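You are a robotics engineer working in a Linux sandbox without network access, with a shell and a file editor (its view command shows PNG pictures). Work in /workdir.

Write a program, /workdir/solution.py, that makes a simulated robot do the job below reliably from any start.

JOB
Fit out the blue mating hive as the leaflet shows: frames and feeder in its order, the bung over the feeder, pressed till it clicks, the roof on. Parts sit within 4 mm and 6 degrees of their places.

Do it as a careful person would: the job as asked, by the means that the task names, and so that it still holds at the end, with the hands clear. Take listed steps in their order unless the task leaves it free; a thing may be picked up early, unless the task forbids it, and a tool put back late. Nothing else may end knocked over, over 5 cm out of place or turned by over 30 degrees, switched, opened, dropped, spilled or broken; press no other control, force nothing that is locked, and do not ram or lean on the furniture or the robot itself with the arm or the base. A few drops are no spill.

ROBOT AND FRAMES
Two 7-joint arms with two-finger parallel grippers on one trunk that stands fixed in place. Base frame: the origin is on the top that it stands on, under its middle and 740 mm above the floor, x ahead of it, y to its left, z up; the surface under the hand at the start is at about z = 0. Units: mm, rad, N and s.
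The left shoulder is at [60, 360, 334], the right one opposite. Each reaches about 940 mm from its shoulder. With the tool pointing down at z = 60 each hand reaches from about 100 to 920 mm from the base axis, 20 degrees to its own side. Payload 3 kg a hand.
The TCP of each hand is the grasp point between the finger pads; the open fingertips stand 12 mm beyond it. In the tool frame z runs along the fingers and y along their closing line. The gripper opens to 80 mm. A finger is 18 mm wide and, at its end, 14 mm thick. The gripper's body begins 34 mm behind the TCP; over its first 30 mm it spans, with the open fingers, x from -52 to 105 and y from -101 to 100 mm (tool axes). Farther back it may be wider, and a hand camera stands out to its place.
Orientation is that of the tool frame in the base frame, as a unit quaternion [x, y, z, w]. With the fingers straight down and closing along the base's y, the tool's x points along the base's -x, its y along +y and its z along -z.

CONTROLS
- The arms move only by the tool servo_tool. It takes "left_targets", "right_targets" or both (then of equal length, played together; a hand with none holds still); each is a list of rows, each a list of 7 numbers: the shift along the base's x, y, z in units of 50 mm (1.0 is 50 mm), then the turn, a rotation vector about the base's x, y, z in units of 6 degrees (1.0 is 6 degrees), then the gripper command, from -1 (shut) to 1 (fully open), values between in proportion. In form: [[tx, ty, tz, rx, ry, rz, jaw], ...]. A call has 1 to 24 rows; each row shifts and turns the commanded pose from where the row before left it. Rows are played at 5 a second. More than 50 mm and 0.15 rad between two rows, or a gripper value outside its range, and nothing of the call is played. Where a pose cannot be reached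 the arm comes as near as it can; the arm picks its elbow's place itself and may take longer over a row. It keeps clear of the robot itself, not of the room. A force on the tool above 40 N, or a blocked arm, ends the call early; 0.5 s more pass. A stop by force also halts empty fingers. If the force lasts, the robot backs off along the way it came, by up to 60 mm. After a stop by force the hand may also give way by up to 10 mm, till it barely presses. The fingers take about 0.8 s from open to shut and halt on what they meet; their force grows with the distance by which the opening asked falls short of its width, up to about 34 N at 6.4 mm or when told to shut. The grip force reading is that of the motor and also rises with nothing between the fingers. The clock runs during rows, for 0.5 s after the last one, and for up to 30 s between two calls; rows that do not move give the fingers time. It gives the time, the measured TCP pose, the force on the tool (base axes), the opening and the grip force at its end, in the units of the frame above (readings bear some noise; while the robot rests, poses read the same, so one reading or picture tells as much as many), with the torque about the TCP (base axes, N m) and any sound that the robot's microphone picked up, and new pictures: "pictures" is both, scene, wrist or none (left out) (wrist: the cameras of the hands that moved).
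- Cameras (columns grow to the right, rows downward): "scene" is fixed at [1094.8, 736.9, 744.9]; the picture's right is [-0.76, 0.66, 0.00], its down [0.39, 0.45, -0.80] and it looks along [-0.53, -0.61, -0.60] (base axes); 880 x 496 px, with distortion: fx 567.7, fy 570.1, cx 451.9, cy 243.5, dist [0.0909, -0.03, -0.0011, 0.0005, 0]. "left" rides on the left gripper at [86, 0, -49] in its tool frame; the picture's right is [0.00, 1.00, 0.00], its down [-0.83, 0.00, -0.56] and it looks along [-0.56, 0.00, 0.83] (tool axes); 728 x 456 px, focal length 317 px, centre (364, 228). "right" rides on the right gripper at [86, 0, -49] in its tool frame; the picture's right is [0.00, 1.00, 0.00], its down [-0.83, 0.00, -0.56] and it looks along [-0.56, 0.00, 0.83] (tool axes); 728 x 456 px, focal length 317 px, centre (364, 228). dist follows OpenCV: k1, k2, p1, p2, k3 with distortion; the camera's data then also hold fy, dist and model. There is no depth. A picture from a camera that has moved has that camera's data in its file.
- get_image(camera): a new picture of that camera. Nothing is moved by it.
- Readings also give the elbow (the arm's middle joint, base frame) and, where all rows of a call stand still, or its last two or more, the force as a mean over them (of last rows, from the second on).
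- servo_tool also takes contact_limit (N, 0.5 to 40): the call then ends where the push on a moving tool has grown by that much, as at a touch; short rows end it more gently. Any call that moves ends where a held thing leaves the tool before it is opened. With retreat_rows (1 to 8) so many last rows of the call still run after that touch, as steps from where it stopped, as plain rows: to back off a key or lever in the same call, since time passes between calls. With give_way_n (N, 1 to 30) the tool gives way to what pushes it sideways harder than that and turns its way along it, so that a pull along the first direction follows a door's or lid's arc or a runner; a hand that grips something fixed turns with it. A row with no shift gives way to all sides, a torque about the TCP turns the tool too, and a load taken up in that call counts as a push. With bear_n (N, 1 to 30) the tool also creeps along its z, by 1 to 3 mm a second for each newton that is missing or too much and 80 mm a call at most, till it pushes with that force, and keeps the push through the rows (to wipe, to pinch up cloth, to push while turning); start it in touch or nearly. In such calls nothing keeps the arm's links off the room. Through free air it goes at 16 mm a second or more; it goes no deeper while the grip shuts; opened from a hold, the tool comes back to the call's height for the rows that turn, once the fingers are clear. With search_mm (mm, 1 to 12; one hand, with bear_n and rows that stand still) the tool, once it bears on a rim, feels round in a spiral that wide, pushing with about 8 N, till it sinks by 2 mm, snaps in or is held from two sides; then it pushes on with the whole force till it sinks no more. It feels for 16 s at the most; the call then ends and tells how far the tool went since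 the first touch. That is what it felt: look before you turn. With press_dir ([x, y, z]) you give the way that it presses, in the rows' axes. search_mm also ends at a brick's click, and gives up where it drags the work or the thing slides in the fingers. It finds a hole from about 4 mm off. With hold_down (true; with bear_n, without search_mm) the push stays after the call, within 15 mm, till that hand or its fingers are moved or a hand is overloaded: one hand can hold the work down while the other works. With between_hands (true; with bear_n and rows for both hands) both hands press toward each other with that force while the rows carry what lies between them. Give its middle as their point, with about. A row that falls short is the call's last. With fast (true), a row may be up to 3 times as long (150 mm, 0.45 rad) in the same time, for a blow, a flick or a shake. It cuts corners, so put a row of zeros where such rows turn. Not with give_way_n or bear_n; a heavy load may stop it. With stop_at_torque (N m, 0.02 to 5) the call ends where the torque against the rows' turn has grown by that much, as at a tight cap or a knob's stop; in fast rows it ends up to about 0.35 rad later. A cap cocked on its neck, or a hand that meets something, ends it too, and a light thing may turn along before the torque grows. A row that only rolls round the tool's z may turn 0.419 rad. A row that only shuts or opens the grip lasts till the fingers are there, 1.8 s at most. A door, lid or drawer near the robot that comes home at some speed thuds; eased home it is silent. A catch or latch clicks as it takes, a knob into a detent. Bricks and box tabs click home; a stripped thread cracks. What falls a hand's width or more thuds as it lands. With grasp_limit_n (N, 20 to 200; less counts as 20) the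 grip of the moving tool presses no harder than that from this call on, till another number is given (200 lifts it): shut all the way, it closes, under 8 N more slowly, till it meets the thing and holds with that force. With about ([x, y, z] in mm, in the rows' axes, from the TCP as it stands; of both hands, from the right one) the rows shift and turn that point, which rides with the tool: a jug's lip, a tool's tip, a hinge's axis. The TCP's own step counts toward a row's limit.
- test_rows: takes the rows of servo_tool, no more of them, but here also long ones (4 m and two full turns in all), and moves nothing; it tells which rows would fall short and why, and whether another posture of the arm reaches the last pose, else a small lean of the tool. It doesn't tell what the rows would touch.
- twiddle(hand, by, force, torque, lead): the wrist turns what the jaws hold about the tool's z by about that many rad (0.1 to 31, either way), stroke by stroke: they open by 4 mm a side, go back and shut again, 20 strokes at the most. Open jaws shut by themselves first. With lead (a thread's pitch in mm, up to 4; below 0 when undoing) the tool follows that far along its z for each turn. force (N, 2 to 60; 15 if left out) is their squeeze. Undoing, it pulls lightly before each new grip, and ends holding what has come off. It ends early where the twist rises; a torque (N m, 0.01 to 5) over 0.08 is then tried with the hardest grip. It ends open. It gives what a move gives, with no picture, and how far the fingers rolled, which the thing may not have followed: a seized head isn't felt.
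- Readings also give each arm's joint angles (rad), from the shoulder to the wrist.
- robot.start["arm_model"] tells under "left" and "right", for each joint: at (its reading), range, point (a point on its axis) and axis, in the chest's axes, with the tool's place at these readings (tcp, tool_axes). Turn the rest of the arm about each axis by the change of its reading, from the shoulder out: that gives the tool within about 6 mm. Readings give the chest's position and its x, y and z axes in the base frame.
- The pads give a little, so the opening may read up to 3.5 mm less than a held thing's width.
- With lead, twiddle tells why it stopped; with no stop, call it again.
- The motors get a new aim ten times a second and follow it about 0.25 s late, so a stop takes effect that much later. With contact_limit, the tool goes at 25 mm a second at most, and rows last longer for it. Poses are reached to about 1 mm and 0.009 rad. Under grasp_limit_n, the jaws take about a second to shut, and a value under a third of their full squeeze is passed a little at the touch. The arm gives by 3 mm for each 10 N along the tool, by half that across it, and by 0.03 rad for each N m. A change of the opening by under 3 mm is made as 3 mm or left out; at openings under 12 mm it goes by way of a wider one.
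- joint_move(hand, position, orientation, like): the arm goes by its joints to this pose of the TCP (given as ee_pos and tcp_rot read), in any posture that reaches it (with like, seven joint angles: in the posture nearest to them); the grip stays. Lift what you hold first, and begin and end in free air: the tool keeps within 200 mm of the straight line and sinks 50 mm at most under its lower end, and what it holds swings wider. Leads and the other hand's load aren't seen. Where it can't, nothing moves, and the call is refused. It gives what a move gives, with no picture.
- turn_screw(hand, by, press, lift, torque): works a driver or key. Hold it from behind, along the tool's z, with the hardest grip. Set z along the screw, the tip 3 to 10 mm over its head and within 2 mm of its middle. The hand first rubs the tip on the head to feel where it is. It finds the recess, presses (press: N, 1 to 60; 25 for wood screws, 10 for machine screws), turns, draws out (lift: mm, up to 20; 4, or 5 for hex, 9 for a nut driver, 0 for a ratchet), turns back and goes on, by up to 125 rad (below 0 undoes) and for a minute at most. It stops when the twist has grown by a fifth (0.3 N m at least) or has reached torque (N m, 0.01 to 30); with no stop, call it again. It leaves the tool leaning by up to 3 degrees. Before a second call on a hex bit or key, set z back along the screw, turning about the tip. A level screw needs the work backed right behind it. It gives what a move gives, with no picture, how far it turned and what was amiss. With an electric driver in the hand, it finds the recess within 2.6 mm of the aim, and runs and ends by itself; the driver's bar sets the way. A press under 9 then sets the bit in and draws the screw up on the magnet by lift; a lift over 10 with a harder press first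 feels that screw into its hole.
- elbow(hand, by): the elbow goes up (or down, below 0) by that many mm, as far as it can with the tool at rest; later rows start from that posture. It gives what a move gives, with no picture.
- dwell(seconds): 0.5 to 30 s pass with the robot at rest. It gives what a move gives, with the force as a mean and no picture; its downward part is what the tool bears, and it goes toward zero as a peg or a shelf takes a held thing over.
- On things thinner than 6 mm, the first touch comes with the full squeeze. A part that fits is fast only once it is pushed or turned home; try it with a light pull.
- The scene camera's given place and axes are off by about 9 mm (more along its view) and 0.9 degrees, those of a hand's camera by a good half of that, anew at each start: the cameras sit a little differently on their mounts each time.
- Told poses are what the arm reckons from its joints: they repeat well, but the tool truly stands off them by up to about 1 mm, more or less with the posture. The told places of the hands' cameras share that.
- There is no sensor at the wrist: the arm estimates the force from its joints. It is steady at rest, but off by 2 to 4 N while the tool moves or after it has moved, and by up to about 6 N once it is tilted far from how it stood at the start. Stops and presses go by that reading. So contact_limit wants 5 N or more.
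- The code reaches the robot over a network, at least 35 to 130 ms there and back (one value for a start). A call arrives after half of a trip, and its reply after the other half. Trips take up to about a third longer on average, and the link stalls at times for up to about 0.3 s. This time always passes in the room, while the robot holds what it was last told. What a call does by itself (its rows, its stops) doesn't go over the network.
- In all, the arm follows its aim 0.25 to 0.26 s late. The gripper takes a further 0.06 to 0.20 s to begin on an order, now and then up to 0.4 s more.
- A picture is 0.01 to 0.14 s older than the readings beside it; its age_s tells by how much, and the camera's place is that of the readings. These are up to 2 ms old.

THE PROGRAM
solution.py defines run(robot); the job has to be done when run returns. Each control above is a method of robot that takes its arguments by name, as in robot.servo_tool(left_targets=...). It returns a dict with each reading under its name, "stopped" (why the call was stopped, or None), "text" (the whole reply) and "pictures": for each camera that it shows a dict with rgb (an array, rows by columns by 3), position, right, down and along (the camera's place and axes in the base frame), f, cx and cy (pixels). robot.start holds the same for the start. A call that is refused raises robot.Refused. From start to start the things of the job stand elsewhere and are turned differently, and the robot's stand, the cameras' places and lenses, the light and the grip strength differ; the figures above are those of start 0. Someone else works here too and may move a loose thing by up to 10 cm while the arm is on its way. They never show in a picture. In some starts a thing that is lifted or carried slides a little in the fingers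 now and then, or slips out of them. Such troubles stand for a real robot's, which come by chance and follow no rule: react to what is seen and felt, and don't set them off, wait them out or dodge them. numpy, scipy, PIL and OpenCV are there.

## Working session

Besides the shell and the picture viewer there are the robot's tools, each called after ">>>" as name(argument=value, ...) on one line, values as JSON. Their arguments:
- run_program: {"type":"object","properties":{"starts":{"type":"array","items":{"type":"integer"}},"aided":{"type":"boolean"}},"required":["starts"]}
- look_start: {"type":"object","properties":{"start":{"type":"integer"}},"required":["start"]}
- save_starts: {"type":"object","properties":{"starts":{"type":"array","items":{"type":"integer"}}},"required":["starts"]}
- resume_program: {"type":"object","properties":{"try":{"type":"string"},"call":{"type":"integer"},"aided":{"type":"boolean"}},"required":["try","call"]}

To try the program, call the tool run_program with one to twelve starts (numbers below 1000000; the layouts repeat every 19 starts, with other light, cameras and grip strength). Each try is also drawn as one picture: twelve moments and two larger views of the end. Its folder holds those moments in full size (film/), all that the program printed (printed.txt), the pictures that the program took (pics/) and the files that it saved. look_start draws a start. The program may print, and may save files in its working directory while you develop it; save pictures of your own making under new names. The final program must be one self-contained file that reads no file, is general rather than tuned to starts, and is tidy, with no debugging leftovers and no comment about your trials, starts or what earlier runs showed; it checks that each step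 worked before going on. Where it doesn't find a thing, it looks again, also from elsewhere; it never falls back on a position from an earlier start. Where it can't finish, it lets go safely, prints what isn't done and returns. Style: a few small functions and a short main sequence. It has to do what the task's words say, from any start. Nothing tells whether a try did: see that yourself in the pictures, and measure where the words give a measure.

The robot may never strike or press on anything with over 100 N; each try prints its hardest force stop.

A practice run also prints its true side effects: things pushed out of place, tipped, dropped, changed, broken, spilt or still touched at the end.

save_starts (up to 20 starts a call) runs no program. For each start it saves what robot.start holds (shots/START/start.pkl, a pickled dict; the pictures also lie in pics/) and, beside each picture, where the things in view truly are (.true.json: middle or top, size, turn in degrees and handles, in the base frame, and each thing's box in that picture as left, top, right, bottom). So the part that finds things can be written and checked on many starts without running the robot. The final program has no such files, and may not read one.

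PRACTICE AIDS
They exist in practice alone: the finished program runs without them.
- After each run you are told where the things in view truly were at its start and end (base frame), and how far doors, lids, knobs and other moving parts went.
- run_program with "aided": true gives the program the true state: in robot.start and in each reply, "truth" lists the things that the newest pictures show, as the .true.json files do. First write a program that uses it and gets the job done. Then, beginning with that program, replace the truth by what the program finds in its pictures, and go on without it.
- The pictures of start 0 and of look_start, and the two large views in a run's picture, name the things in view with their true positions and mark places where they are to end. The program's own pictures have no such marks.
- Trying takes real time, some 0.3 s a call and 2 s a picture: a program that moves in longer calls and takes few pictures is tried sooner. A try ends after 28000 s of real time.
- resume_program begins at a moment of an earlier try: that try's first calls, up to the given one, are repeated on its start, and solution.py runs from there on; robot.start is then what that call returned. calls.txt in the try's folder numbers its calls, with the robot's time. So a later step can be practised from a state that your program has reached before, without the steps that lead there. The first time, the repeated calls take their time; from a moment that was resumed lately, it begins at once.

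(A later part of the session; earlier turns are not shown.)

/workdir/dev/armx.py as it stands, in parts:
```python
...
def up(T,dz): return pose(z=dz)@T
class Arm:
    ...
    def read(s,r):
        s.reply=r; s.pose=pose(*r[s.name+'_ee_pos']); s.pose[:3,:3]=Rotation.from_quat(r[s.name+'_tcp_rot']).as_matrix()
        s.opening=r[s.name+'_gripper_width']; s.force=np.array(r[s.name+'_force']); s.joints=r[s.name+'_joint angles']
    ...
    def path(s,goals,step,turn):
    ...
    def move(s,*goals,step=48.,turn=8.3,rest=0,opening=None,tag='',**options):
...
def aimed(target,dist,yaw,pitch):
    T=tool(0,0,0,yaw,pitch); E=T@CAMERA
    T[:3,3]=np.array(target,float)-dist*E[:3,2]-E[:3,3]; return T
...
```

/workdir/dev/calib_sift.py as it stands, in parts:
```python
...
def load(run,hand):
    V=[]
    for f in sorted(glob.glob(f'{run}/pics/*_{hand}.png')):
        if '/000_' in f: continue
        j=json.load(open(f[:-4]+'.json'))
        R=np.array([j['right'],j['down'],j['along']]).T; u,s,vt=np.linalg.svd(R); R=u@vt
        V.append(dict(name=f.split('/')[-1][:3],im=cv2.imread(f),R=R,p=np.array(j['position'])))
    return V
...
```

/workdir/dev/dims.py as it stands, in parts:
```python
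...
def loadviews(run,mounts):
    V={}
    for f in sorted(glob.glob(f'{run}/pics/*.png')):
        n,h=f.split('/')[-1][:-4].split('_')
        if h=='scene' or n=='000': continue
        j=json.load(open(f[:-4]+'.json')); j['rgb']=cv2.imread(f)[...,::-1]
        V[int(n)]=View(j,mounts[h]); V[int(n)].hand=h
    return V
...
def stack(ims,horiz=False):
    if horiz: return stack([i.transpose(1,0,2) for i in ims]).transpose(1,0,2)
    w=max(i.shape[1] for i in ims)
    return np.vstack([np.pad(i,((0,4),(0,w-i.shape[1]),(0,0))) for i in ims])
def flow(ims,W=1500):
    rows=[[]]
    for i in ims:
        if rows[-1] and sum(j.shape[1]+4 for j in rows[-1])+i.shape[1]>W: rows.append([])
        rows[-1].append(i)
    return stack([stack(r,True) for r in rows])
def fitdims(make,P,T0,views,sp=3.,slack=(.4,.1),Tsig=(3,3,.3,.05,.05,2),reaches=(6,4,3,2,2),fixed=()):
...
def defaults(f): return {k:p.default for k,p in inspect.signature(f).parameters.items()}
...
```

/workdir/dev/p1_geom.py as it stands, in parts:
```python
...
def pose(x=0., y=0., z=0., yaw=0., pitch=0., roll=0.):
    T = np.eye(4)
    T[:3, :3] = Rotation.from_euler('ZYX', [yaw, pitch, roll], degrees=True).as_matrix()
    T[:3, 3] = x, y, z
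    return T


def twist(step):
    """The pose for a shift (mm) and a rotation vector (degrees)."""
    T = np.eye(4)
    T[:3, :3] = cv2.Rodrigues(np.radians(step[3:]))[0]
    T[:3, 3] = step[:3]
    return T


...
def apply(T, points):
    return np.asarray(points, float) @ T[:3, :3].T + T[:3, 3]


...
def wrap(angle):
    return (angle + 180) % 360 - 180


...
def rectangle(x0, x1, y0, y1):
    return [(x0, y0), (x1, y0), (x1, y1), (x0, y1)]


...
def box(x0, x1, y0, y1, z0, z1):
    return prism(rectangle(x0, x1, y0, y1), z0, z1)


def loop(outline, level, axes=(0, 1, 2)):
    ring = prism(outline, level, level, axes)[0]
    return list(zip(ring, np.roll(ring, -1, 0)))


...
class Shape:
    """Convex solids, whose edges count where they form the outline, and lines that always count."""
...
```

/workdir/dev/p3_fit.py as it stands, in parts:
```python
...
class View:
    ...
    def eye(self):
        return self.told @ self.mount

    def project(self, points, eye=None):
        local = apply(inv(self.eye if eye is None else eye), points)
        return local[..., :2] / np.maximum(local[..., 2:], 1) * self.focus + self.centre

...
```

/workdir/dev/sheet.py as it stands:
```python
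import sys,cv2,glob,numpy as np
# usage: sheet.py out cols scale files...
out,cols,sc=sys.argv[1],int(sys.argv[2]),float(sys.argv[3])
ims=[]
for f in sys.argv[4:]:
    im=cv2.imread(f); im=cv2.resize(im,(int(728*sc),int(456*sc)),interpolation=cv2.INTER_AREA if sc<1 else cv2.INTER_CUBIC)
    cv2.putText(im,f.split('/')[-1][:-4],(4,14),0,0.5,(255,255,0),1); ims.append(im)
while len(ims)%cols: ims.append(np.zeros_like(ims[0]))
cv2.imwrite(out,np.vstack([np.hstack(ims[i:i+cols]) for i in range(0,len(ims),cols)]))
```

>>> run_program(starts=[0])

```text
start 0: the program ran to its end; ended at 124 s after 76 calls; force stops 3, the hardest at 85 N; side effects: hv frame0 is still touched; picture: runs/004_start0/film.png
truly, at the start (base frame, mm): hive body middle [410.0, -4.0, 79.0], turned 90.0 degrees; floor slide middle [612.0, -42.0, 21.0], turned -97.0 degrees; entrance block middle [620.0, 115.0, 20.0], turned 1.0 degrees; yellow wax frame middle [431.0, 294.0, 69.0], turned 98.0 degrees; brown comb frame middle [441.0, 215.0, 69.0], turned 98.0 degrees; brown comb frame middle [420.0, 374.0, 69.0], turned 98.0 degrees; yellow wax frame middle [414.0, 413.0, 69.0], turned 98.0 degrees; yellow wax frame middle [436.0, 255.0, 69.0], turned 98.0 degrees; frame feeder middle [425.0, 334.0, 69.0], turned 98.0 degrees; crown board middle [601.0, 441.0, 24.0], turned 90.0 degrees; queen cage middle [628.0, -197.0, 46.0], turned -175.0 degrees; hive roof middle [536.0, -438.0, 49.0], turned -76.0 degrees; cork bung middle [488.0, -191.0, 32.0], turned 90.0 degrees; right hive board middle [517.0, 326.0, 54.0], turned 98.0 degrees; front hive board middle [600.0, 2.0, 5.0], turned 90.0 degrees; stone dish middle [420.0, 750.0, 146.0], turned 166.0 degrees
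truly, at the end (base frame, mm): hive body middle [401.0, -7.0, 79.0], turned 86.0 degrees; floor slide middle [612.0, -42.0, 21.0], turned -98.0 degrees; entrance block middle [621.0, 114.0, 20.0], turned 1.0 degrees; yellow wax frame middle [520.0, 129.0, 351.0], turned 0.0 degrees; brown comb frame middle [441.0, 215.0, 69.0], turned 98.0 degrees; brown comb frame middle [420.0, 374.0, 69.0], turned 98.0 degrees; yellow wax frame middle [414.0, 413.0, 69.0], turned 98.0 degrees; yellow wax frame middle [436.0, 255.0, 69.0], turned 98.0 degrees; frame feeder middle [425.0, 334.0, 69.0], turned 98.0 degrees; crown board middle [601.0, 441.0, 24.0], turned 90.0 degrees; queen cage middle [628.0, -197.0, 46.0], turned -175.0 degrees; hive roof middle [535.0, -438.0, 49.0], turned -76.0 degrees; cork bung middle [488.0, -191.0, 32.0], turned 90.0 degrees; front hive board middle [600.0, 2.0, 5.0], turned 90.0 degrees; right hive board middle [517.0, 326.0, 54.0], turned 98.0 degrees; left hive board middle [529.0, -299.0, 33.0], turned 90.0 degrees
5  111.9] [104.5  -0.1   0.1] err [-0.6 -0.6 -0.1  0.1  0.1  0.2] f [ 1.6  0.8 -3.2] w 15.8 34.3 q7 -1.173 t 101.9 real 28.7  
r down [ 535.1 -439.5   83.4] [104.5  -0.1   0.2] err [-0.1 -0.6  0.9  0.1  0.3  0.2] f [ 0.8  0.6 -4.3] w 15.8 34.3 q7 -1.152 t 103.5 real 9.4  
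r  [ 535.1 -439.6   83.3] [104.5  -0.1   0.2] err [-0.1 -0.7  0.8  0.1  0.3  0.2] f [ 2.   0.2 -0.7] w 35.8 0.0 q7 -1.152 t 104.5 real 4.5  
r  [ 534.8 -439.7  332.4] [104.5  -0.1   0.1] err [-0.4 -0.8  0.4  0.1  0.1  0.2] f [ 0.9 -0.5 -0.3] w 35.8 0.0 q7 -1.311 t 106.3 real 4.4  
l  [449.6 329.8 351.4] [0.1 0.1 0.1] err [-0.4 -0.2  1.4  0.1  0.1  0.1] f [0.8 2.1 0.6] w 79.9 0.2 q7 -0.016 t 110.3 real 10.9  
l  [429.4 294.  148.6] [7.6 0.3 0.1] err [-0.9  0.2  0.6  0.1  0.4 -0.2] f [-0.8  4.9  0.9] w 25.7 0.1 q7 0.234 t 111.9 real 7.5  
l  [430.3 294.  119.2] [7.6 0.2 0.1] err [ 0.   0.2  1.2  0.1  0.2 -0.2] f [0.5 2.1 0.2] w 25.7 0.0 q7 0.283 t 113.0 real 4.9  
l  [430.1 293.9 119.3] [7.6 0.2 0.1] err [-0.2  0.1  1.3  0.1  0.2 -0.2] f [0.5 2.  0.1] w 17.1 34.2 q7 0.281 t 114.0 real 3.6  
  pic real 2.0
l  [429.9 293.3 239. ] [7.6 0.2 0. ] err [-0.4 -0.5  1.  -0.   0.2 -0.2] f [-1.   1.7 -1.9] w 17.1 33.8 q7 0.176 t 116.3 real 13.3  
l  [519.9 129.9 401.2] [0.  0.3 0.1] err [-0.1 -0.1  1.2  0.1  0.3  0. ] f [-2.8  3.2 -1.4] w 17.1 34.2 q7 0.401 t 118.3 real 14.1  
  pic real 1.6
r  [ 519.4 -105.8  407.7] [ 90.1 -49.8   0.1] err [-0.6 -0.2  0.5 -0.2  0.   0.1] f [ 1.9 -2.7 -1.3] w 35.8 0.0 q7 -0.782 t 120.8 real 12.7  
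  pic real 4.0
l  [519.9 129.7 401.3] [-89.8   0.1   0.2] err [-0.1 -0.3  1.3  0.1 -0.2  0.2] f [-0.1  2.8 -1.1] w 17.1 34.0 q7 -1.148 t 124.0 real 15.0  
  pic real 2.9
time_s: 124.0
left_ee_pos: [519.9, 129.7, 401.3]
left_tcp_rot: [0.706, 0.708, 0.002, 0.001]
left_force: [-0.1, 2.8, -1.1]
left_ft_torque: [-0.12, -0.09, -0.11]
left_gripper_width: 17.1
left_grip_force: 34.0
left_joint angles: [0.066, -0.155, 0.377, 2.054, 0.058, 1.229, -1.148]
left_elbow: [85.0, 328.0, 658.1]
right_ee_pos: [519.3, -105.7, 407.8]
right_tcp_rot: [0.641, -0.641, -0.298, -0.298]
right_force: [1.9, -2.5, -1.1]
right_ft_torque: [-0.14, -0.01, 0.17]
right_gripper_width: 35.8
right_grip_force: 0.0
right_joint angles: [-1.311, 1.136, 1.873, 2.332, -0.483, 0.759, -0.782]
right_elbow: [206.9, -606.9, 489.0]
left joints allow a turn about the tool's z of: [2.443, -3.84]
chest position: [0.3, 0.1, 334.0]
chest axes: [[1.0, 0.0, 0.0], [0.0, 1.0, 0.0], [0.0, 0.0, 1.0]]
stops so far: 3, the hardest at 85 N
```

```bash
cd /workdir; cut -c1-260 runs/004_start0/printed.txt | head -62 | sed 's/  */ /g'; python3 dev/sheet.py v/a.png 3 .7 $(ls runs/004_start0/pics/*.png | grep -v 000_)
```

```text
r [ 560.2 -130.7 329.6] [0. 0. 0.] err [ 0.2 -0.7 -0.4 0. 0. 0. ] f [-0.3 -0.9 -0.3] w 79.9 0.3 q7 0.431 t 1.4 real 5.5 
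l [519.7 135.9 430.8] [-89.9 -49.8 0.1] err [-0.3 0.5 0.6 0.2 -0. 0.1] f [ 0.6 2.2 -1.2] w 79.9 0.0 q7 -1.733 t 5.6 real 13.7 
 pic real 3.6
r [ 560. -130.7 329.5] [90.1 0.1 0.2] err [ 0. -0.7 -0.5 -0.1 0.2 0.1] f [ 2.2 1.7 -0.8] w 20.2 0.2 q7 -1.141 t 8.7 real 7.6 
 pic real 1.3
r [620.9 100.5 329.3] [90.6 0.1 0.1] err [ 0.2 -0.3 -0.7 -0.1 0.1 -0.5] f [ 1. -0.7 -0.8] w 30.2 0.0 q7 -0.784 t 11.0 real 5.9 
r [621.1 100.9 54.9] [91.2 0. 0. ] err [ 0.4 0.1 0.9 -0. -0. 0.1] f [ 0.6 -0.5 2.7] w 30.2 0.0 q7 -0.538 t 13.6 real 9.0 
r [620.1 101. 24.2] [91.3 0.1 0.1] err [-0.6 0.2 0.2 -0.1 0.1 0.2] f [ 1.7 0.6 -0.3] w 30.2 0.1 q7 -0.534 t 14.8 real 4.7 
r shut [620.1 100.8 24.2] [91.3 -0. 0.2] err [-0.6 -0. 0.2 -0. 0.2 0.2] f [ 1.5 0.3 -0.2] w 11.3 34.0 q7 -0.534 t 15.9 real 6.7 
r lift [621. 100.7 84.6] [91.2 0.1 0.1] err [ 0.3 -0.1 0.6 -0.1 0.1 0.1] f [ 1. 0.2 -0.8] w 11.3 34.2 q7 -0.55 t 17.3 real 10.1 
r [620.4 99.9 330.7] [91.2 0.1 0.1] err [-0.3 -0.9 0.7 -0.1 0.1 0.1] f [1.9 0.5 0.4] w 11.3 34.5 q7 -0.648 t 19.1 real 15.4 
r [ 559.7 -130.2 329.8] [90.2 -0.2 -0.2] err [-0.3 -0.2 -0.2 0.2 -0.2 0.2] f [ 0.3 0.5 -0.5] w 11.3 34.1 q7 -1.122 t 20.9 real 10.4 
 pic real 1.5
 pic real 2.0
r [ 559.6 -130.5 329.8] [ 0.3 -0.2 -0.1] err [-0.4 -0.5 -0.2 -0.1 -0.2 0.3] f [ 1.1 -3. -0.5] w 11.3 33.5 q7 0.443 t 24.1 real 15.7 
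 pic real 2.4
r [ 559.8 -130.5 329.7] [-89.7 -0.2 -0. ] err [-0.2 -0.5 -0.3 -0.2 0. 0.3] f [ 0.6 -0.5 0.9] w 11.3 33.8 q7 2.012 t 27.1 real 10.6 
 pic real 1.4
r [621.5 100.5 54.4] [90.8 -0.2 -0.3] err [ 0.8 -0.3 0.4 0.2 -0.3 -0.3] f [1. 0.2 1.4] w 11.3 34.0 q7 -0.428 t 34.0 real 41.0 
r down [621.7 100.3 24.4] [90.8 -0.1 -0.2] err [ 1. -0.5 -0.1 0.1 -0.2 -0.3] f [3.1 0.8 0.4] w 11.3 33.9 q7 -0.431 t 35.6 real 11.4 
r [621.7 100.3 24.3] [91.3 -0.1 -0.2] err [ 1. -0.5 -0.2 0.1 -0.2 0.2] f [ 1.3 1.4 -1.5] w 30.2 0.0 q7 -0.44 t 36.8 real 5.1 
r [621. 100.5 274.7] [91.5 -0.1 -0.2] err [ 0.3 -0.3 0.7 0.1 -0.2 0.4] f [ 2.5 0.4 -0.1] w 30.2 0.0 q7 -0.508 t 38.7 real 6.5 
r [ 489.8 -192.7 330.2] [179.9 0.2 -0. ] err [ 1.3 -0.4 0.2 -0. -0.2 -0.1] f [ 1.5 -0.4 -0.3] w 50.2 0.0 q7 -2.019 t 41.6 real 13.2 
r [ 494.5 -190.5 120.2] [-179.9 -0.2 -2.2] err [ 6. 1.8 47.2 2.2 0.2 0.1] f [1.2 0.5 1.2] w 50.2 0.0 q7 -1.934 t 43.4 real 8.5 stopped in row 6 (right hand): the force on the tool passed its limit at 85 N (the readings are from after the stop); the 
r [ 498.1 -189.8 118. ] [179.4 -0.4 -5.4] err [ 9.6 2.5 75. 5.4 0.3 -0.6] f [ 2. -2.9 5.5] w 50.2 0.0 q7 -1.95 t 44.7 real 9.8 stopped in row 4 (right hand): the force on the tool passed its limit at 50 N (the readings are from after the stop); the c
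r shut [ 496.6 -188.8 116.2] [179.8 -0. -4.7] err [-1.5 1. -1.8 -0.7 -0.4 0.3] f [ 0.4 -0.2 1. ] w 0.0 24.7 q7 -1.941 t 45.9 real 4.0 
r lift [ 490. -193. 103.8] [179.4 -0.5 -0.5] err [ 1.5 -0.7 0.8 0.5 0.5 -0.6] f [ 8.1 -0.8 4. ] w 0.0 24.9 q7 -1.904 t 46.9 real 4.4 
r [ 486.4 -192. 328.4] [-179.4 0.2 0.6] err [-2.1 0.3 -1.6 -0.6 -0.2 0.6] f [ 0.6 -1.4 0.9] w 0.0 25.2 q7 -2.025 t 48.4 real 9.4 
r [ 558.5 -128.7 348.8] [90.4 0.2 0.7] err [-1.5 1.3 -1.2 -0.2 0.7 0.4] f [ 1.9 -0.2 0.1] w 0.0 24.9 q7 -0.654 t 51.4 real 9.1 
 pic real 2.3
 pic real 1.4
r [ 487.1 -190.2 120.9] [-179.4 -0. 0.3] err [-1.4 2.1 47.9 -0.3 -0. 0.6] f [ 1.6 -0.4 0.9] w 4.7 0.0 q7 -1.918 t 55.6 real 20.7 stopped in row 17 (right hand): the force on the tool passed its limit at 40 N (the readings are from after the stop); 
r down [ 490.7 -192.4 55.1] [179.4 -0.5 -0.5] err [ 2.2 -0.1 11.6 0.5 0.5 -0.6] f [ 1.7 -4.8 28.9] w 0.4 0.9 q7 -1.876 t 58.8 real 26.9 
r [ 490.3 -192.3 55.3] [179.3 -0.5 -0.5] err [ 1.8 0. 11.8 0.5 0.5 -0.7] f [0.5 0.6 0.9] w 50.4 0.0 q7 -1.874 t 60.9 real 14.8 
r [ 488.2 -193.3 293.2] [-179.8 0.2 0.1] err [-0.3 -1. 0.2 -0.1 -0.2 0.2] f [2.2 1. 1.3] w 50.4 0.1 q7 -2.016 t 62.7 real 5.8 
r [ 627.4 -199.2 330.8] [94.9 0.1 0.4] err [-0.1 -0.4 0.8 -0.1 0.4 -0.1] f [1.5 0.2 0.6] w 26.5 0.0 q7 -0.857 t 65.5 real 10.4 
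r [ 627.7 -199.2 110.7] [95.2 -0. 0.3] err [ 0.2 -0.4 0.7 -0. 0.3 0.2] f [1.6 0.6 0.6] w 26.5 0.1 q7 -0.724 t 67.0 real 6.1 
r [ 627.4 -199.5 80.8] [95.2 -0. 0.3] err [-0.1 -0.7 0.8 -0. 0.3 0.2] f [ 2.2 -2.6 1.5] w 26.5 0.1 q7 -0.709 t 68.2 real 6.1 
r shut [ 627.4 -199.5 80.9] [95.2 -0. 0.3] err [-0.1 -0.7 0.9 -0. 0.3 0.2] f [ 2.1 -2.3 1.6] w 12.2 34.0 q7 -0.709 t 69.4 real 5.4 
r lift [ 627.7 -199.8 140.7] [95.1 -0. 0.3] err [ 0.2 -1. 0.7 -0. 0.3 0.1] f [ 1.3 -0.4 1.2] w 12.2 33.9 q7 -0.747 t 70.8 real 6.8 
r [ 627.5 -199.7 331.2] [95.2 -0. 0.3] err [ 0. -0.9 1.2 -0. 0.3 0.2] f [-0.3 -1.2 0.8] w 12.2 33.5 q7 -0.864 t 72.2 real 7.7 
r [ 560.3 -131.3 350.3] [90.3 -0.1 0.2] err [ 0.3 -1.3 0.3 0.1 0.2 0.3] f [ 1.4 -0.5 0.2] w 12.2 34.9 q7 -0.639 t 73.6 real 6.8 
 pic real 1.7
 pic real 1.3
r [ 560.5 -131.1 350.5] [0.2 0.1 0.3] err [ 0.5 -1.1 0.5 0.3 0.1 0.2] f [ 0.7 -0.4 0.6] w 12.2 33.9 q7 0.681 t 76.8 real 15.4 
 pic real 2.7
r [ 627. -199.6 110.2] [95.5 0. 0. ] err [-0.5 -0.8 0.2 -0. -0. 0.5] f [-0.1 -2.6 0.7] w 12.2 34.1 q7 -0.731 t 80.8 real 27.4 
r down [ 627.2 -199.3 81. ] [95.4 0.1 0.1] err [-0.3 -0.5 0.5 -0.1 0.1 0.4] f [ 0.7 -2.7 1.7] w 12.2 34.0 q7 -0.714 t 82.4 real 8.8 
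r [ 627.2 -199.3 80.9] [95.4 0.1 0.1] err [-0.3 -0.5 0.4 -0.1 0.1 0.4] f [ 0.8 -2.6 1.4] w 26.3 0.0 q7 -0.714 t 83.4 real 5.6 
r [ 626.9 -199.2 331.2] [95.4 0.1 0.1] err [-0.6 -0.4 1.2 -0.1 0.1 0.4] f [ 0.7 -1.1 0. ] w 26.3 0.2 q7 -0.873 t 85.3 real 6.3 
r [ 534.6 -439.7 330.3] [104.5 -0. 0.3] err [-0.6 -0.8 0.3 -0. 0.3 0.2] f [1.2 1.6 0.3] w 36.4 0.0 q7 -1.311 t 87.3 real 5.0 
r [ 534.5 -439.1 112.5] [104.5 -0. 0.3] err [-0.7 -0.2 0.5 -0. 0.3 0.2] f [ 1.2 -1.2 1.2] w 36.4 0.0 q7 -1.173 t 88.9 real 3.4 
r [ 535.2 -439.6 82.5] [104.5 -0. 0.3] err [ 0. -0.7 0.5 -0. 0.3 0.2] f [ 1.2 -0.5 1.4] w 36.4 0.0 q7 -1.15 t 90.0 real 3.9 
r shut [ 535.1 -439.6 82.6] [104.5 -0. 0.2] err [-0.1 -0.7 0.6 -0. 0.2 0.2] f [ 1.2 -1.2 1.5] w 15.8 34.2 q7 -1.15 t 91.2 real 4.8 
r lift [ 534.7 -439.6 142.7] [104.5 -0. 0.3] err [-0.5 -0.7 0.7 -0. 0.3 0.2] f [ 1.3 1.5 -0.2] w 15.8 34.5 q7 -1.199 t 92.6 real 7.5 
r [ 534.2 -439.5 330.8] [104.5 0. 0.4] err [-1. -0.6 0.8 -0.1 0.4 0.2] f [ 1. 2.3 -6. ] w 15.8 34.1 q7 -1.309 t 94.0 real 7.5 
r [ 559.5 -129.6 450.2] [0.5 0.2 0.1] err [-0.5 0.4 0.2 0.1 0.2 0.5] f [ 1.5 -1.3 -2.8] w 15.8 33.7 q7 0.518 t 97.5 real 24.0 
 pic real 1.8
 pic real 1.3
r [ 534.6 -439.5 111.9] [104.5 -0.1 0.1] err [-0.6 -0.6 -0.1 0.1 0.1 0.2] f [ 1.6 0.8 -3.2] w 15.8 34.3 q7 -1.173 t 101.9 real 28.7 
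r down [ 535.1 -439.5 83.4] [104.5 -0.1 0.2] err [-0.1 -0.6 0.9 0.1 0.3 0.2] f [ 0.8 0.6 -4.3] w 15.8 34.3 q7 -1.152 t 103.5 real 9.4 
r [ 535.1 -439.6 83.3] [104.5 -0.1 0.2] err [-0.1 -0.7 0.8 0.1 0.3 0.2] f [ 2. 0.2 -0.7] w 35.8 0.0 q7 -1.152 t 104.5 real 4.5 
```

View /workdir/v/a.png

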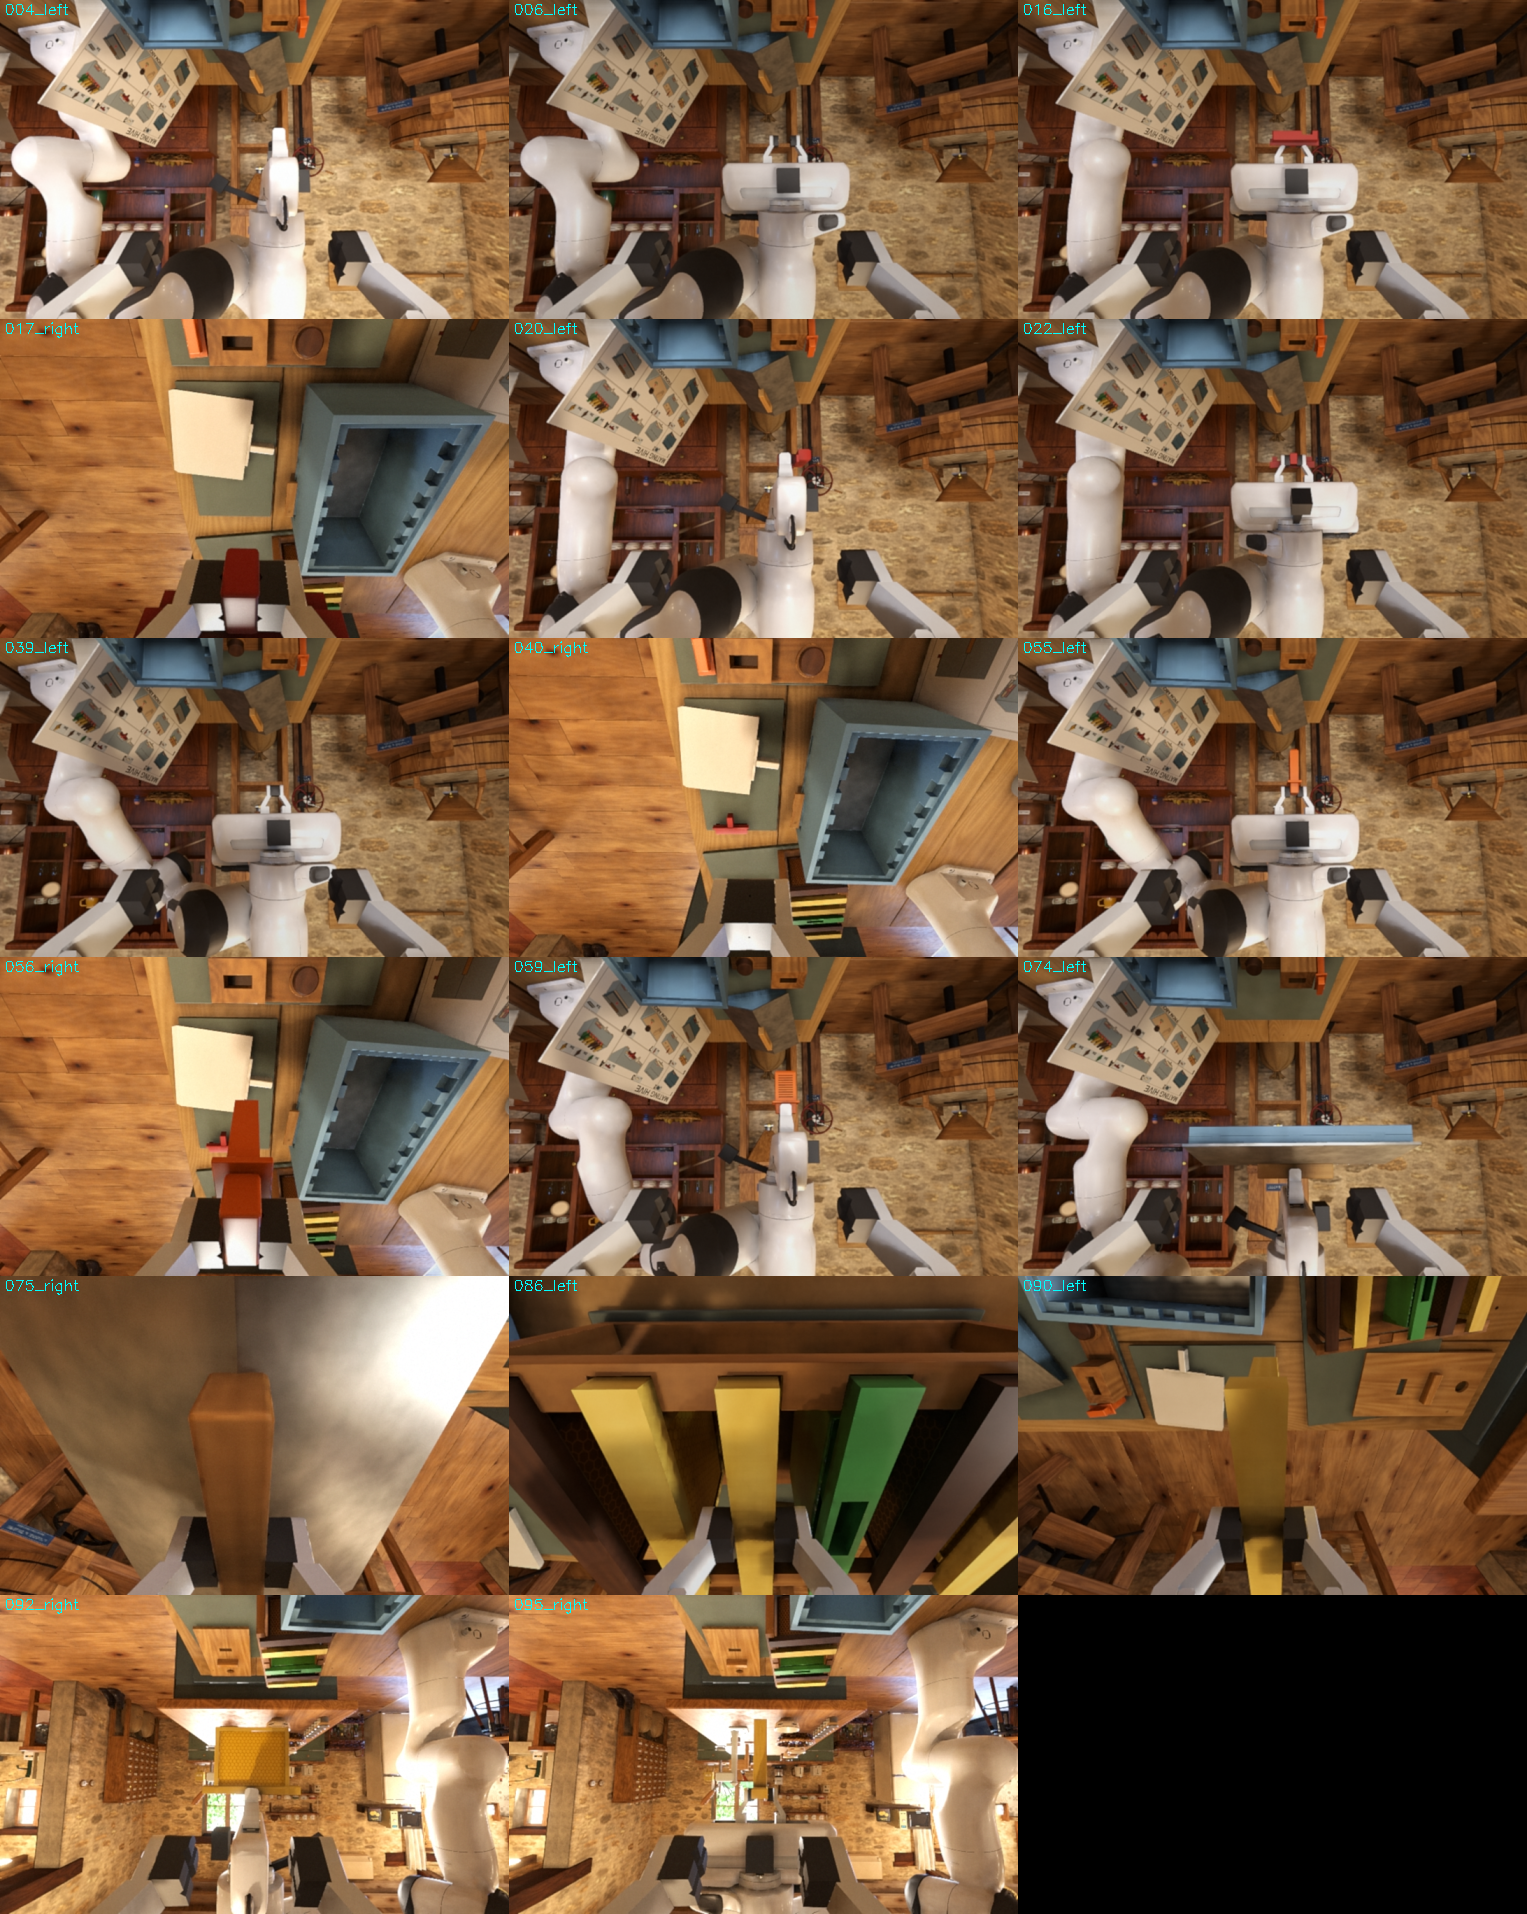

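```bash
cd /workdir; cat >> dev/dims.py <<'E'
def ortho(v,T,ex,ey,o,xr,yr,sc,grid=10):
    X,Y=np.meshgrid(np.arange(xr[0],xr[1],1/sc),np.arange(yr[1],yr[0],-1/sc))
    uv=v.project(apply(T,np.array(o)+X[...,None]*np.array(ex)+Y[...,None]*np.array(ey))).astype(np.float32)
    im=cv2.remap(np.ascontiguousarray(v.rgb[...,::-1]),uv[...,0],uv[...,1],cv2.INTER_CUBIC).clip(0,255)
    im=(255*(im/255.)**.7).astype(np.uint8); g=im.copy()
    for x in range(int(np.ceil(xr[0]/grid))*grid,int(xr[1]),grid):
        c=int(round((x-xr[0])*sc)); cv2.line(g,(c,0),(c,im.shape[0]),(0,255,255),1)
        if sc*grid>35 or x%(2*grid)==0:
            for q in (im,g): cv2.putText(q,str(x),(c+1,10),0,.35,(0,255,0),1)
    for y in range(int(np.ceil(yr[0]/grid))*grid,int(yr[1]),grid):
        c=int(round((yr[1]-y)*sc)); cv2.line(g,(0,c),(im.shape[1],c),(0,255,255),1)
        for q in (im,g): cv2.putText(q,str(y),(0,c-1),0,.35,(0,255,0),1)
    return cv2.addWeighted(im,.72,g,.28,0)
DOWN=pose(pitch=180)
def tool(x,y,z,yaw=0,pitch=0,roll=0): return pose(x,y,z,yaw,pitch,roll)@DOWN
def mounts0():
    cal=pickle.load(open('/workdir/runs/003_start0/cal.pkl','rb'))
    return {h:twist(np.r_[x[:3],np.degrees(x[3:6])]) for h,x in cal.items()}
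X,Y,Z=np.eye(3)
E
cat > v/t.py <<'E'
import sys; sys.path.insert(0,'/workdir/dev')
from dims import *
V=loadviews('runs/004_start0',mounts0())
a=ortho(V[4],tool(560.2,-130.7,329.6),X,-Z,(0,0,0),(-100,120),(-20,200),2.4)
b=ortho(V[6],tool(560,-130.7,329.5,90.1),Y,-Z,(0,0,0),(-120,120),(-20,200),2.4)
c=ortho(V[59],tool(560.5,-131.1,350.5,.2),X,-Z,(0,6,0),(-30,30),(-80,40),4.4,5)
d=ortho(V[92],tool(519.9,129.9,401.2,0,.3),X,-Z,(0,-6,0),(-75,75),(-105,15),3.4)
e=ortho(V[95],tool(519.9,129.7,401.3,-89.8),Y,-Z,(54,0,0),(-25,25),(-105,15),3.4)
f=ortho(V[16],tool(559.7,-130.2,329.8,90.2),Y,-Z,(-37,0,0),(-45,45),(-25,15),4,5)
g=ortho(V[20],tool(559.6,-130.5,329.8,.3),X,-Z,(0,36,0),(-45,45),(-25,15),4,5)
h=ortho(V[74],tool(559.5,-129.6,450.2,.5),X,-Z,(0,89,0),(100,160),(-85,-15),5,5)
cv2.imwrite('v/a.png',flow([a,b,c,d,e,stack([f,g]),h]))
E
python3 v/t.py
```

```text
(no output)
```

View /workdir/v/a.png

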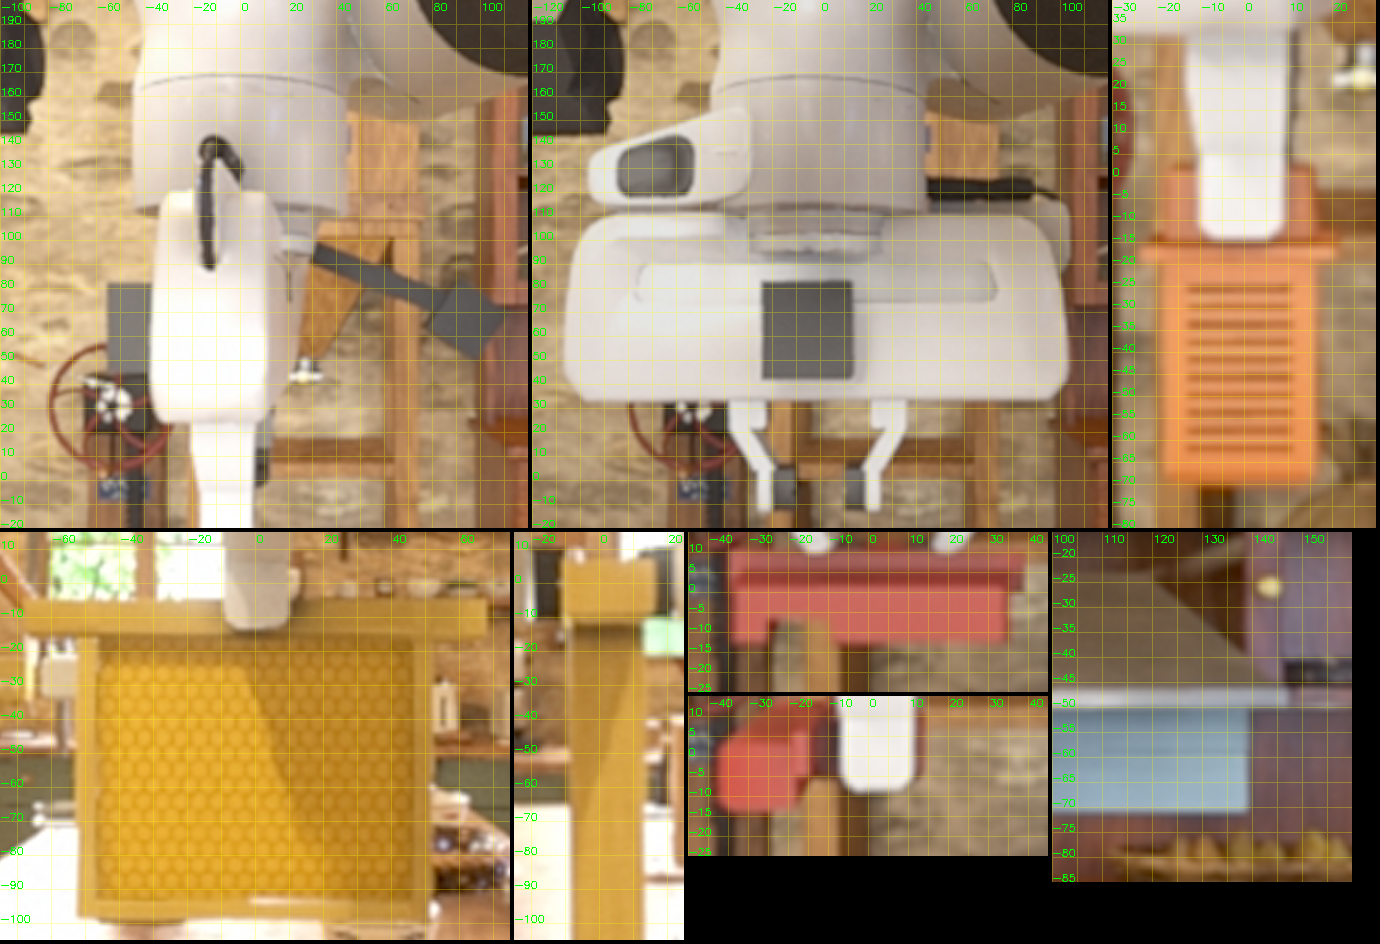

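```bash
cd /workdir; cat > v/t.py <<'E'
import sys; sys.path.insert(0,'/workdir/dev')
from dims import *
V=loadviews('runs/003_start0',mounts0())
def notch(hx=134,hy=78,top=157,lz=149,w=9.5,wf=9.5,p=36,yb=68,yi=57,nz=139):
    L=loop(rectangle(-hx,hx,-hy,hy),top)
    S=[box(-hx,hx,69,hy,12,top),box(-hx,hx,-hy,-69,12,top)]
    for s in (1,-1):
        S.append(box(-115,115,*sorted((s*yi,s*69)),12,nz))
        xs=[-115]+[x for k in range(6) for x in ((k-2.5)*p-(wf if k==5 else w),(k-2.5)*p+(wf if k==5 else w))]+[115]
        S+=[box(a,b,*sorted((s*yi,s*69)),nz,lz) for a,b in zip(xs[::2],xs[1::2])]
        for k in range(6):
            a,b=xs[1+2*k],xs[2+2*k]
            L+=[((a,s*yi,lz),(a,s*yb,lz)),((b,s*yi,lz),(b,s*yb,lz)),((a,s*yb,lz),(b,s*yb,lz)),((a,s*yi,nz),(b,s*yi,nz))]
        L+=[((a,s*yi,lz),(b,s*yi,lz)) for a,b in zip(xs[::2],xs[1::2])]
    return Shape([],L,'blue',2.5,S+[box(-115,115,-57,57,12,20),box(-hx,-125,-hy,hy,12,top),box(125,hx,-hy,hy,12,top),box(-125,-115,-hy,hy,12,lz),box(115,125,-hy,hy,12,lz)])
ims,P,T=fitdims(notch,defaults(notch),pose(401.5,-5.3,0,90.3),[V[i] for i in (3,6,8,11,68,81,76)],reaches=(2,2,2,1.5),fixed=('hx','hy','top'),sp=1.5)
P=defaults(cage); P.update(f0=52,f1=55,by=17)
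i2,P,T=fitdims(cage,P,pose(627.5,-198.8,10,-175),[V[i] for i in [25,30,42,45,47,50,57,62]],reaches=(3,3,2,2))
z=lambda i,x0,x1,y0,y1:cv2.resize((255*(V[i].rgb[y0:y1,x0:x1,::-1]/255)**.8).astype(np.uint8),None,fx=5,fy=5,interpolation=cv2.INTER_CUBIC)
cv2.imwrite('v/a.png',flow([z(68,0,150,90,160),z(6,200,345,285,335),z(81,590,728,330,380),z(15,225,365,210,270),z(18,590-30,620,200,240),z(20,170,260,195,250)]+i2[2:4]))
E
python3 v/t.py
```

```text
notch {'hx': 134.0, 'hy': 78.0, 'top': 157.0, 'lz': 149.4, 'w': 9.4, 'wf': 9.3, 'p': 36.1, 'yb': 67.6, 'yi': 58.2, 'nz': 137.8} pose [ 4.017e+02 -5.300e+00  1.000e-01] 90.36 med 0.24 inl 1646 / 1758
   slack max [0.18 0.23 0.29 0.07 0.05 0.08]
cage {'bx': 6.5, 'by': 17.1, 'fx': 10.9, 'fy': 22.0, 'f0': 52.6, 'f1': 55.4, 'tx': 6.4, 'ty': 16.1, 'top': 71.7, 'b0': 3.0} pose [ 627.6 -199.    10. ] -175.22 med 0.24 inl 682 / 876
   slack max [0.19 0.2  0.14 0.04 0.05 0.05]
```

View /workdir/v/a.png

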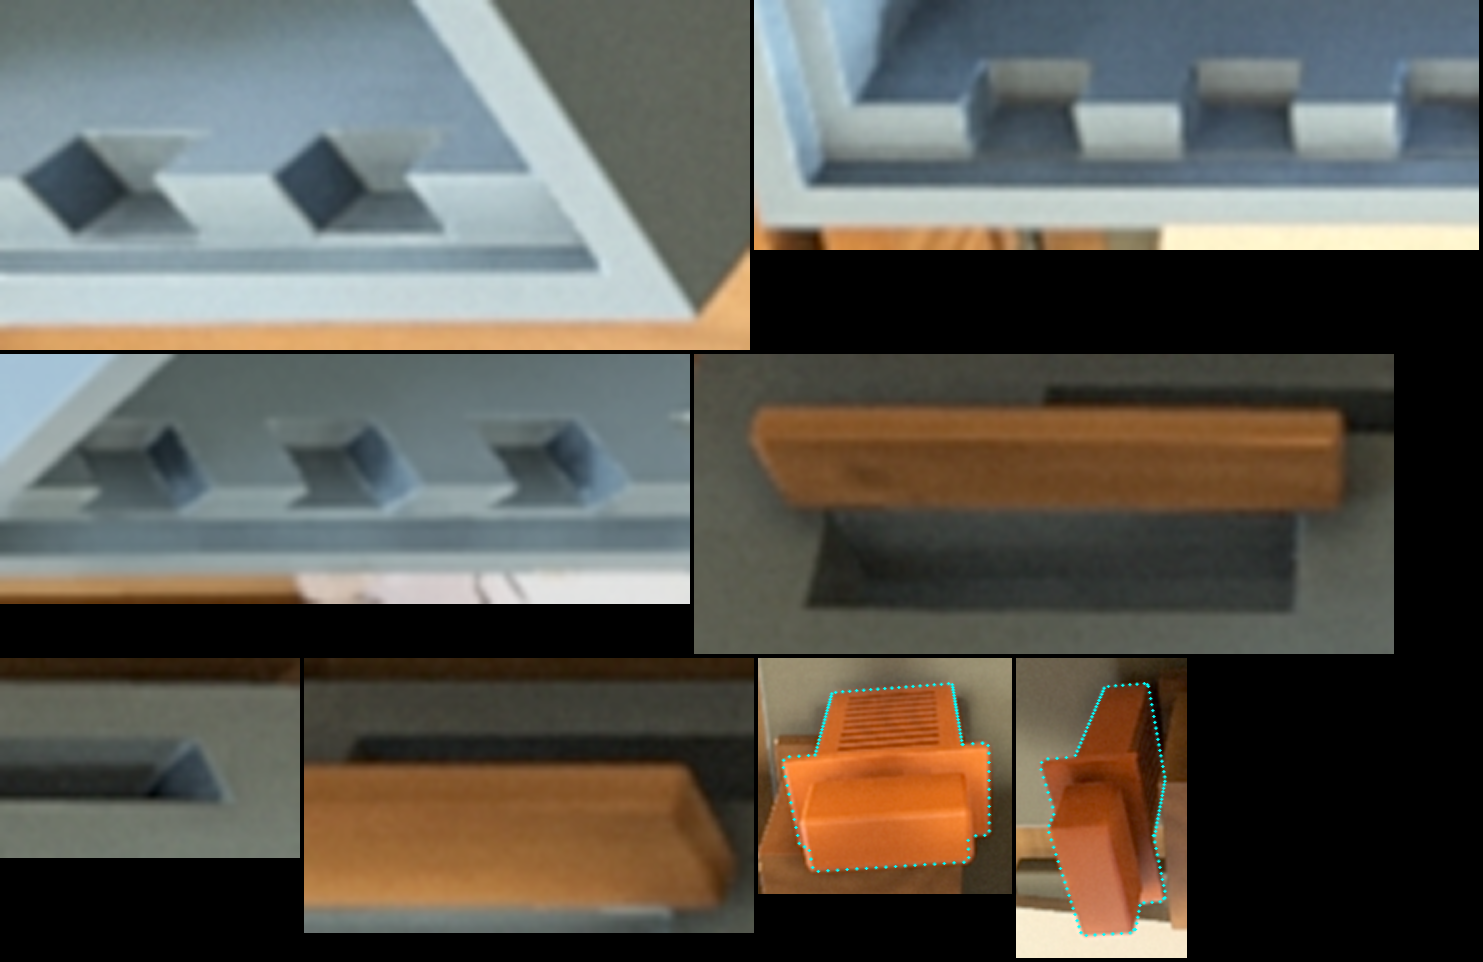

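```bash
cd /workdir; cat > dev/e3.py <<'E'
def rows_for(a,poses):
    rows=[]
    for P in poses:
        rows.append([*((P[:3,3]-a.aim[:3,3])/50).tolist(),*(Rotation.from_matrix(P[:3,:3]@a.aim[:3,:3].T).as_rotvec(degrees=True)/6).tolist(),float(a.jaw)]); a.aim=P
    return rows
def both(L,R,gl,gr):
    pl=L.path(gl,48,8.3); pr=R.path(gr,48,8.3); n=max(len(pl),len(pr))+1
    pl+=[pl[-1]]*(n-len(pl)); pr+=[pr[-1]]*(n-len(pr))
    r=L.robot.servo_tool(left_targets=rows_for(L,pl),right_targets=rows_for(R,pr),pictures='wrist'); L.read(r); R.read(r); print(r['stopped'],r['time_s'])
def run(robot):
    print('clock',time.time())
    L=Arm(robot,'left'); R=Arm(robot,'right')
    h=[t for t in robot.start['truth'] if t['name']=='hive body'][0]
    H=pose(*h['centre'][:2],0,h['yaw'])@pose(y=9); c=(*H[:2,3],90)
    both(L,R,[tool(583,300,400,0,34)],[tool(583,-280,400,0,34)])
    L.move(tool(450,560,400,-45,0),step=90,turn=16,fast=True)
    for yaw,pitch in ((45,30),(110,10),(180,-5)):
        R.move(aimed(c,330,yaw,pitch),rest=1,step=90,turn=16,fast=True,pictures='wrist')
    R.move(tool(480,-350,400,90,0),step=90,turn=16,fast=True)
    for yaw,pitch in ((-45,30),(-110,10),(-180,-5)):
        L.move(aimed(c,330,yaw,pitch),rest=1,step=90,turn=16,fast=True,pictures='wrist')
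    if abs(wrap(h['yaw']-90))>30:
        print(robot.test_rows(left_targets=[[0,0,-2,0,0,-20,1],[3,3,0,0,0,0,1]]))
        g=tool(0,68,128,180 if h['yaw']>90 else 0); G=H@g; E=pose(395,235,0,90)@g
        if h['yaw']<90: g=tool(0,68,128,180); G=H@g; E=pose(395,235,0,90)@g
        L.move(up(G,90),opening=50); L.move(G,step=20,contact_limit=None) if 0 else L.move(G,step=15)
        L.move(rest=1,opening=0,tag='shut'); L.move(up(G,130),step=20,rest=2,tag='lift',pictures='both'); print(L.reply['text'])
        L.move(up(E,130),step=25,turn=6,pictures='both'); L.move(up(E,25),step=25); L.move(E,step=5,pictures='both'); L.move(rest=1,opening=50); L.move(up(E,150),pictures='both')
    print('clock',time.time())
E
cat dev/p1_geom.py dev/armx.py dev/p3_fit.py dev/e3.py > solution.py
```

```text
(no output)
```

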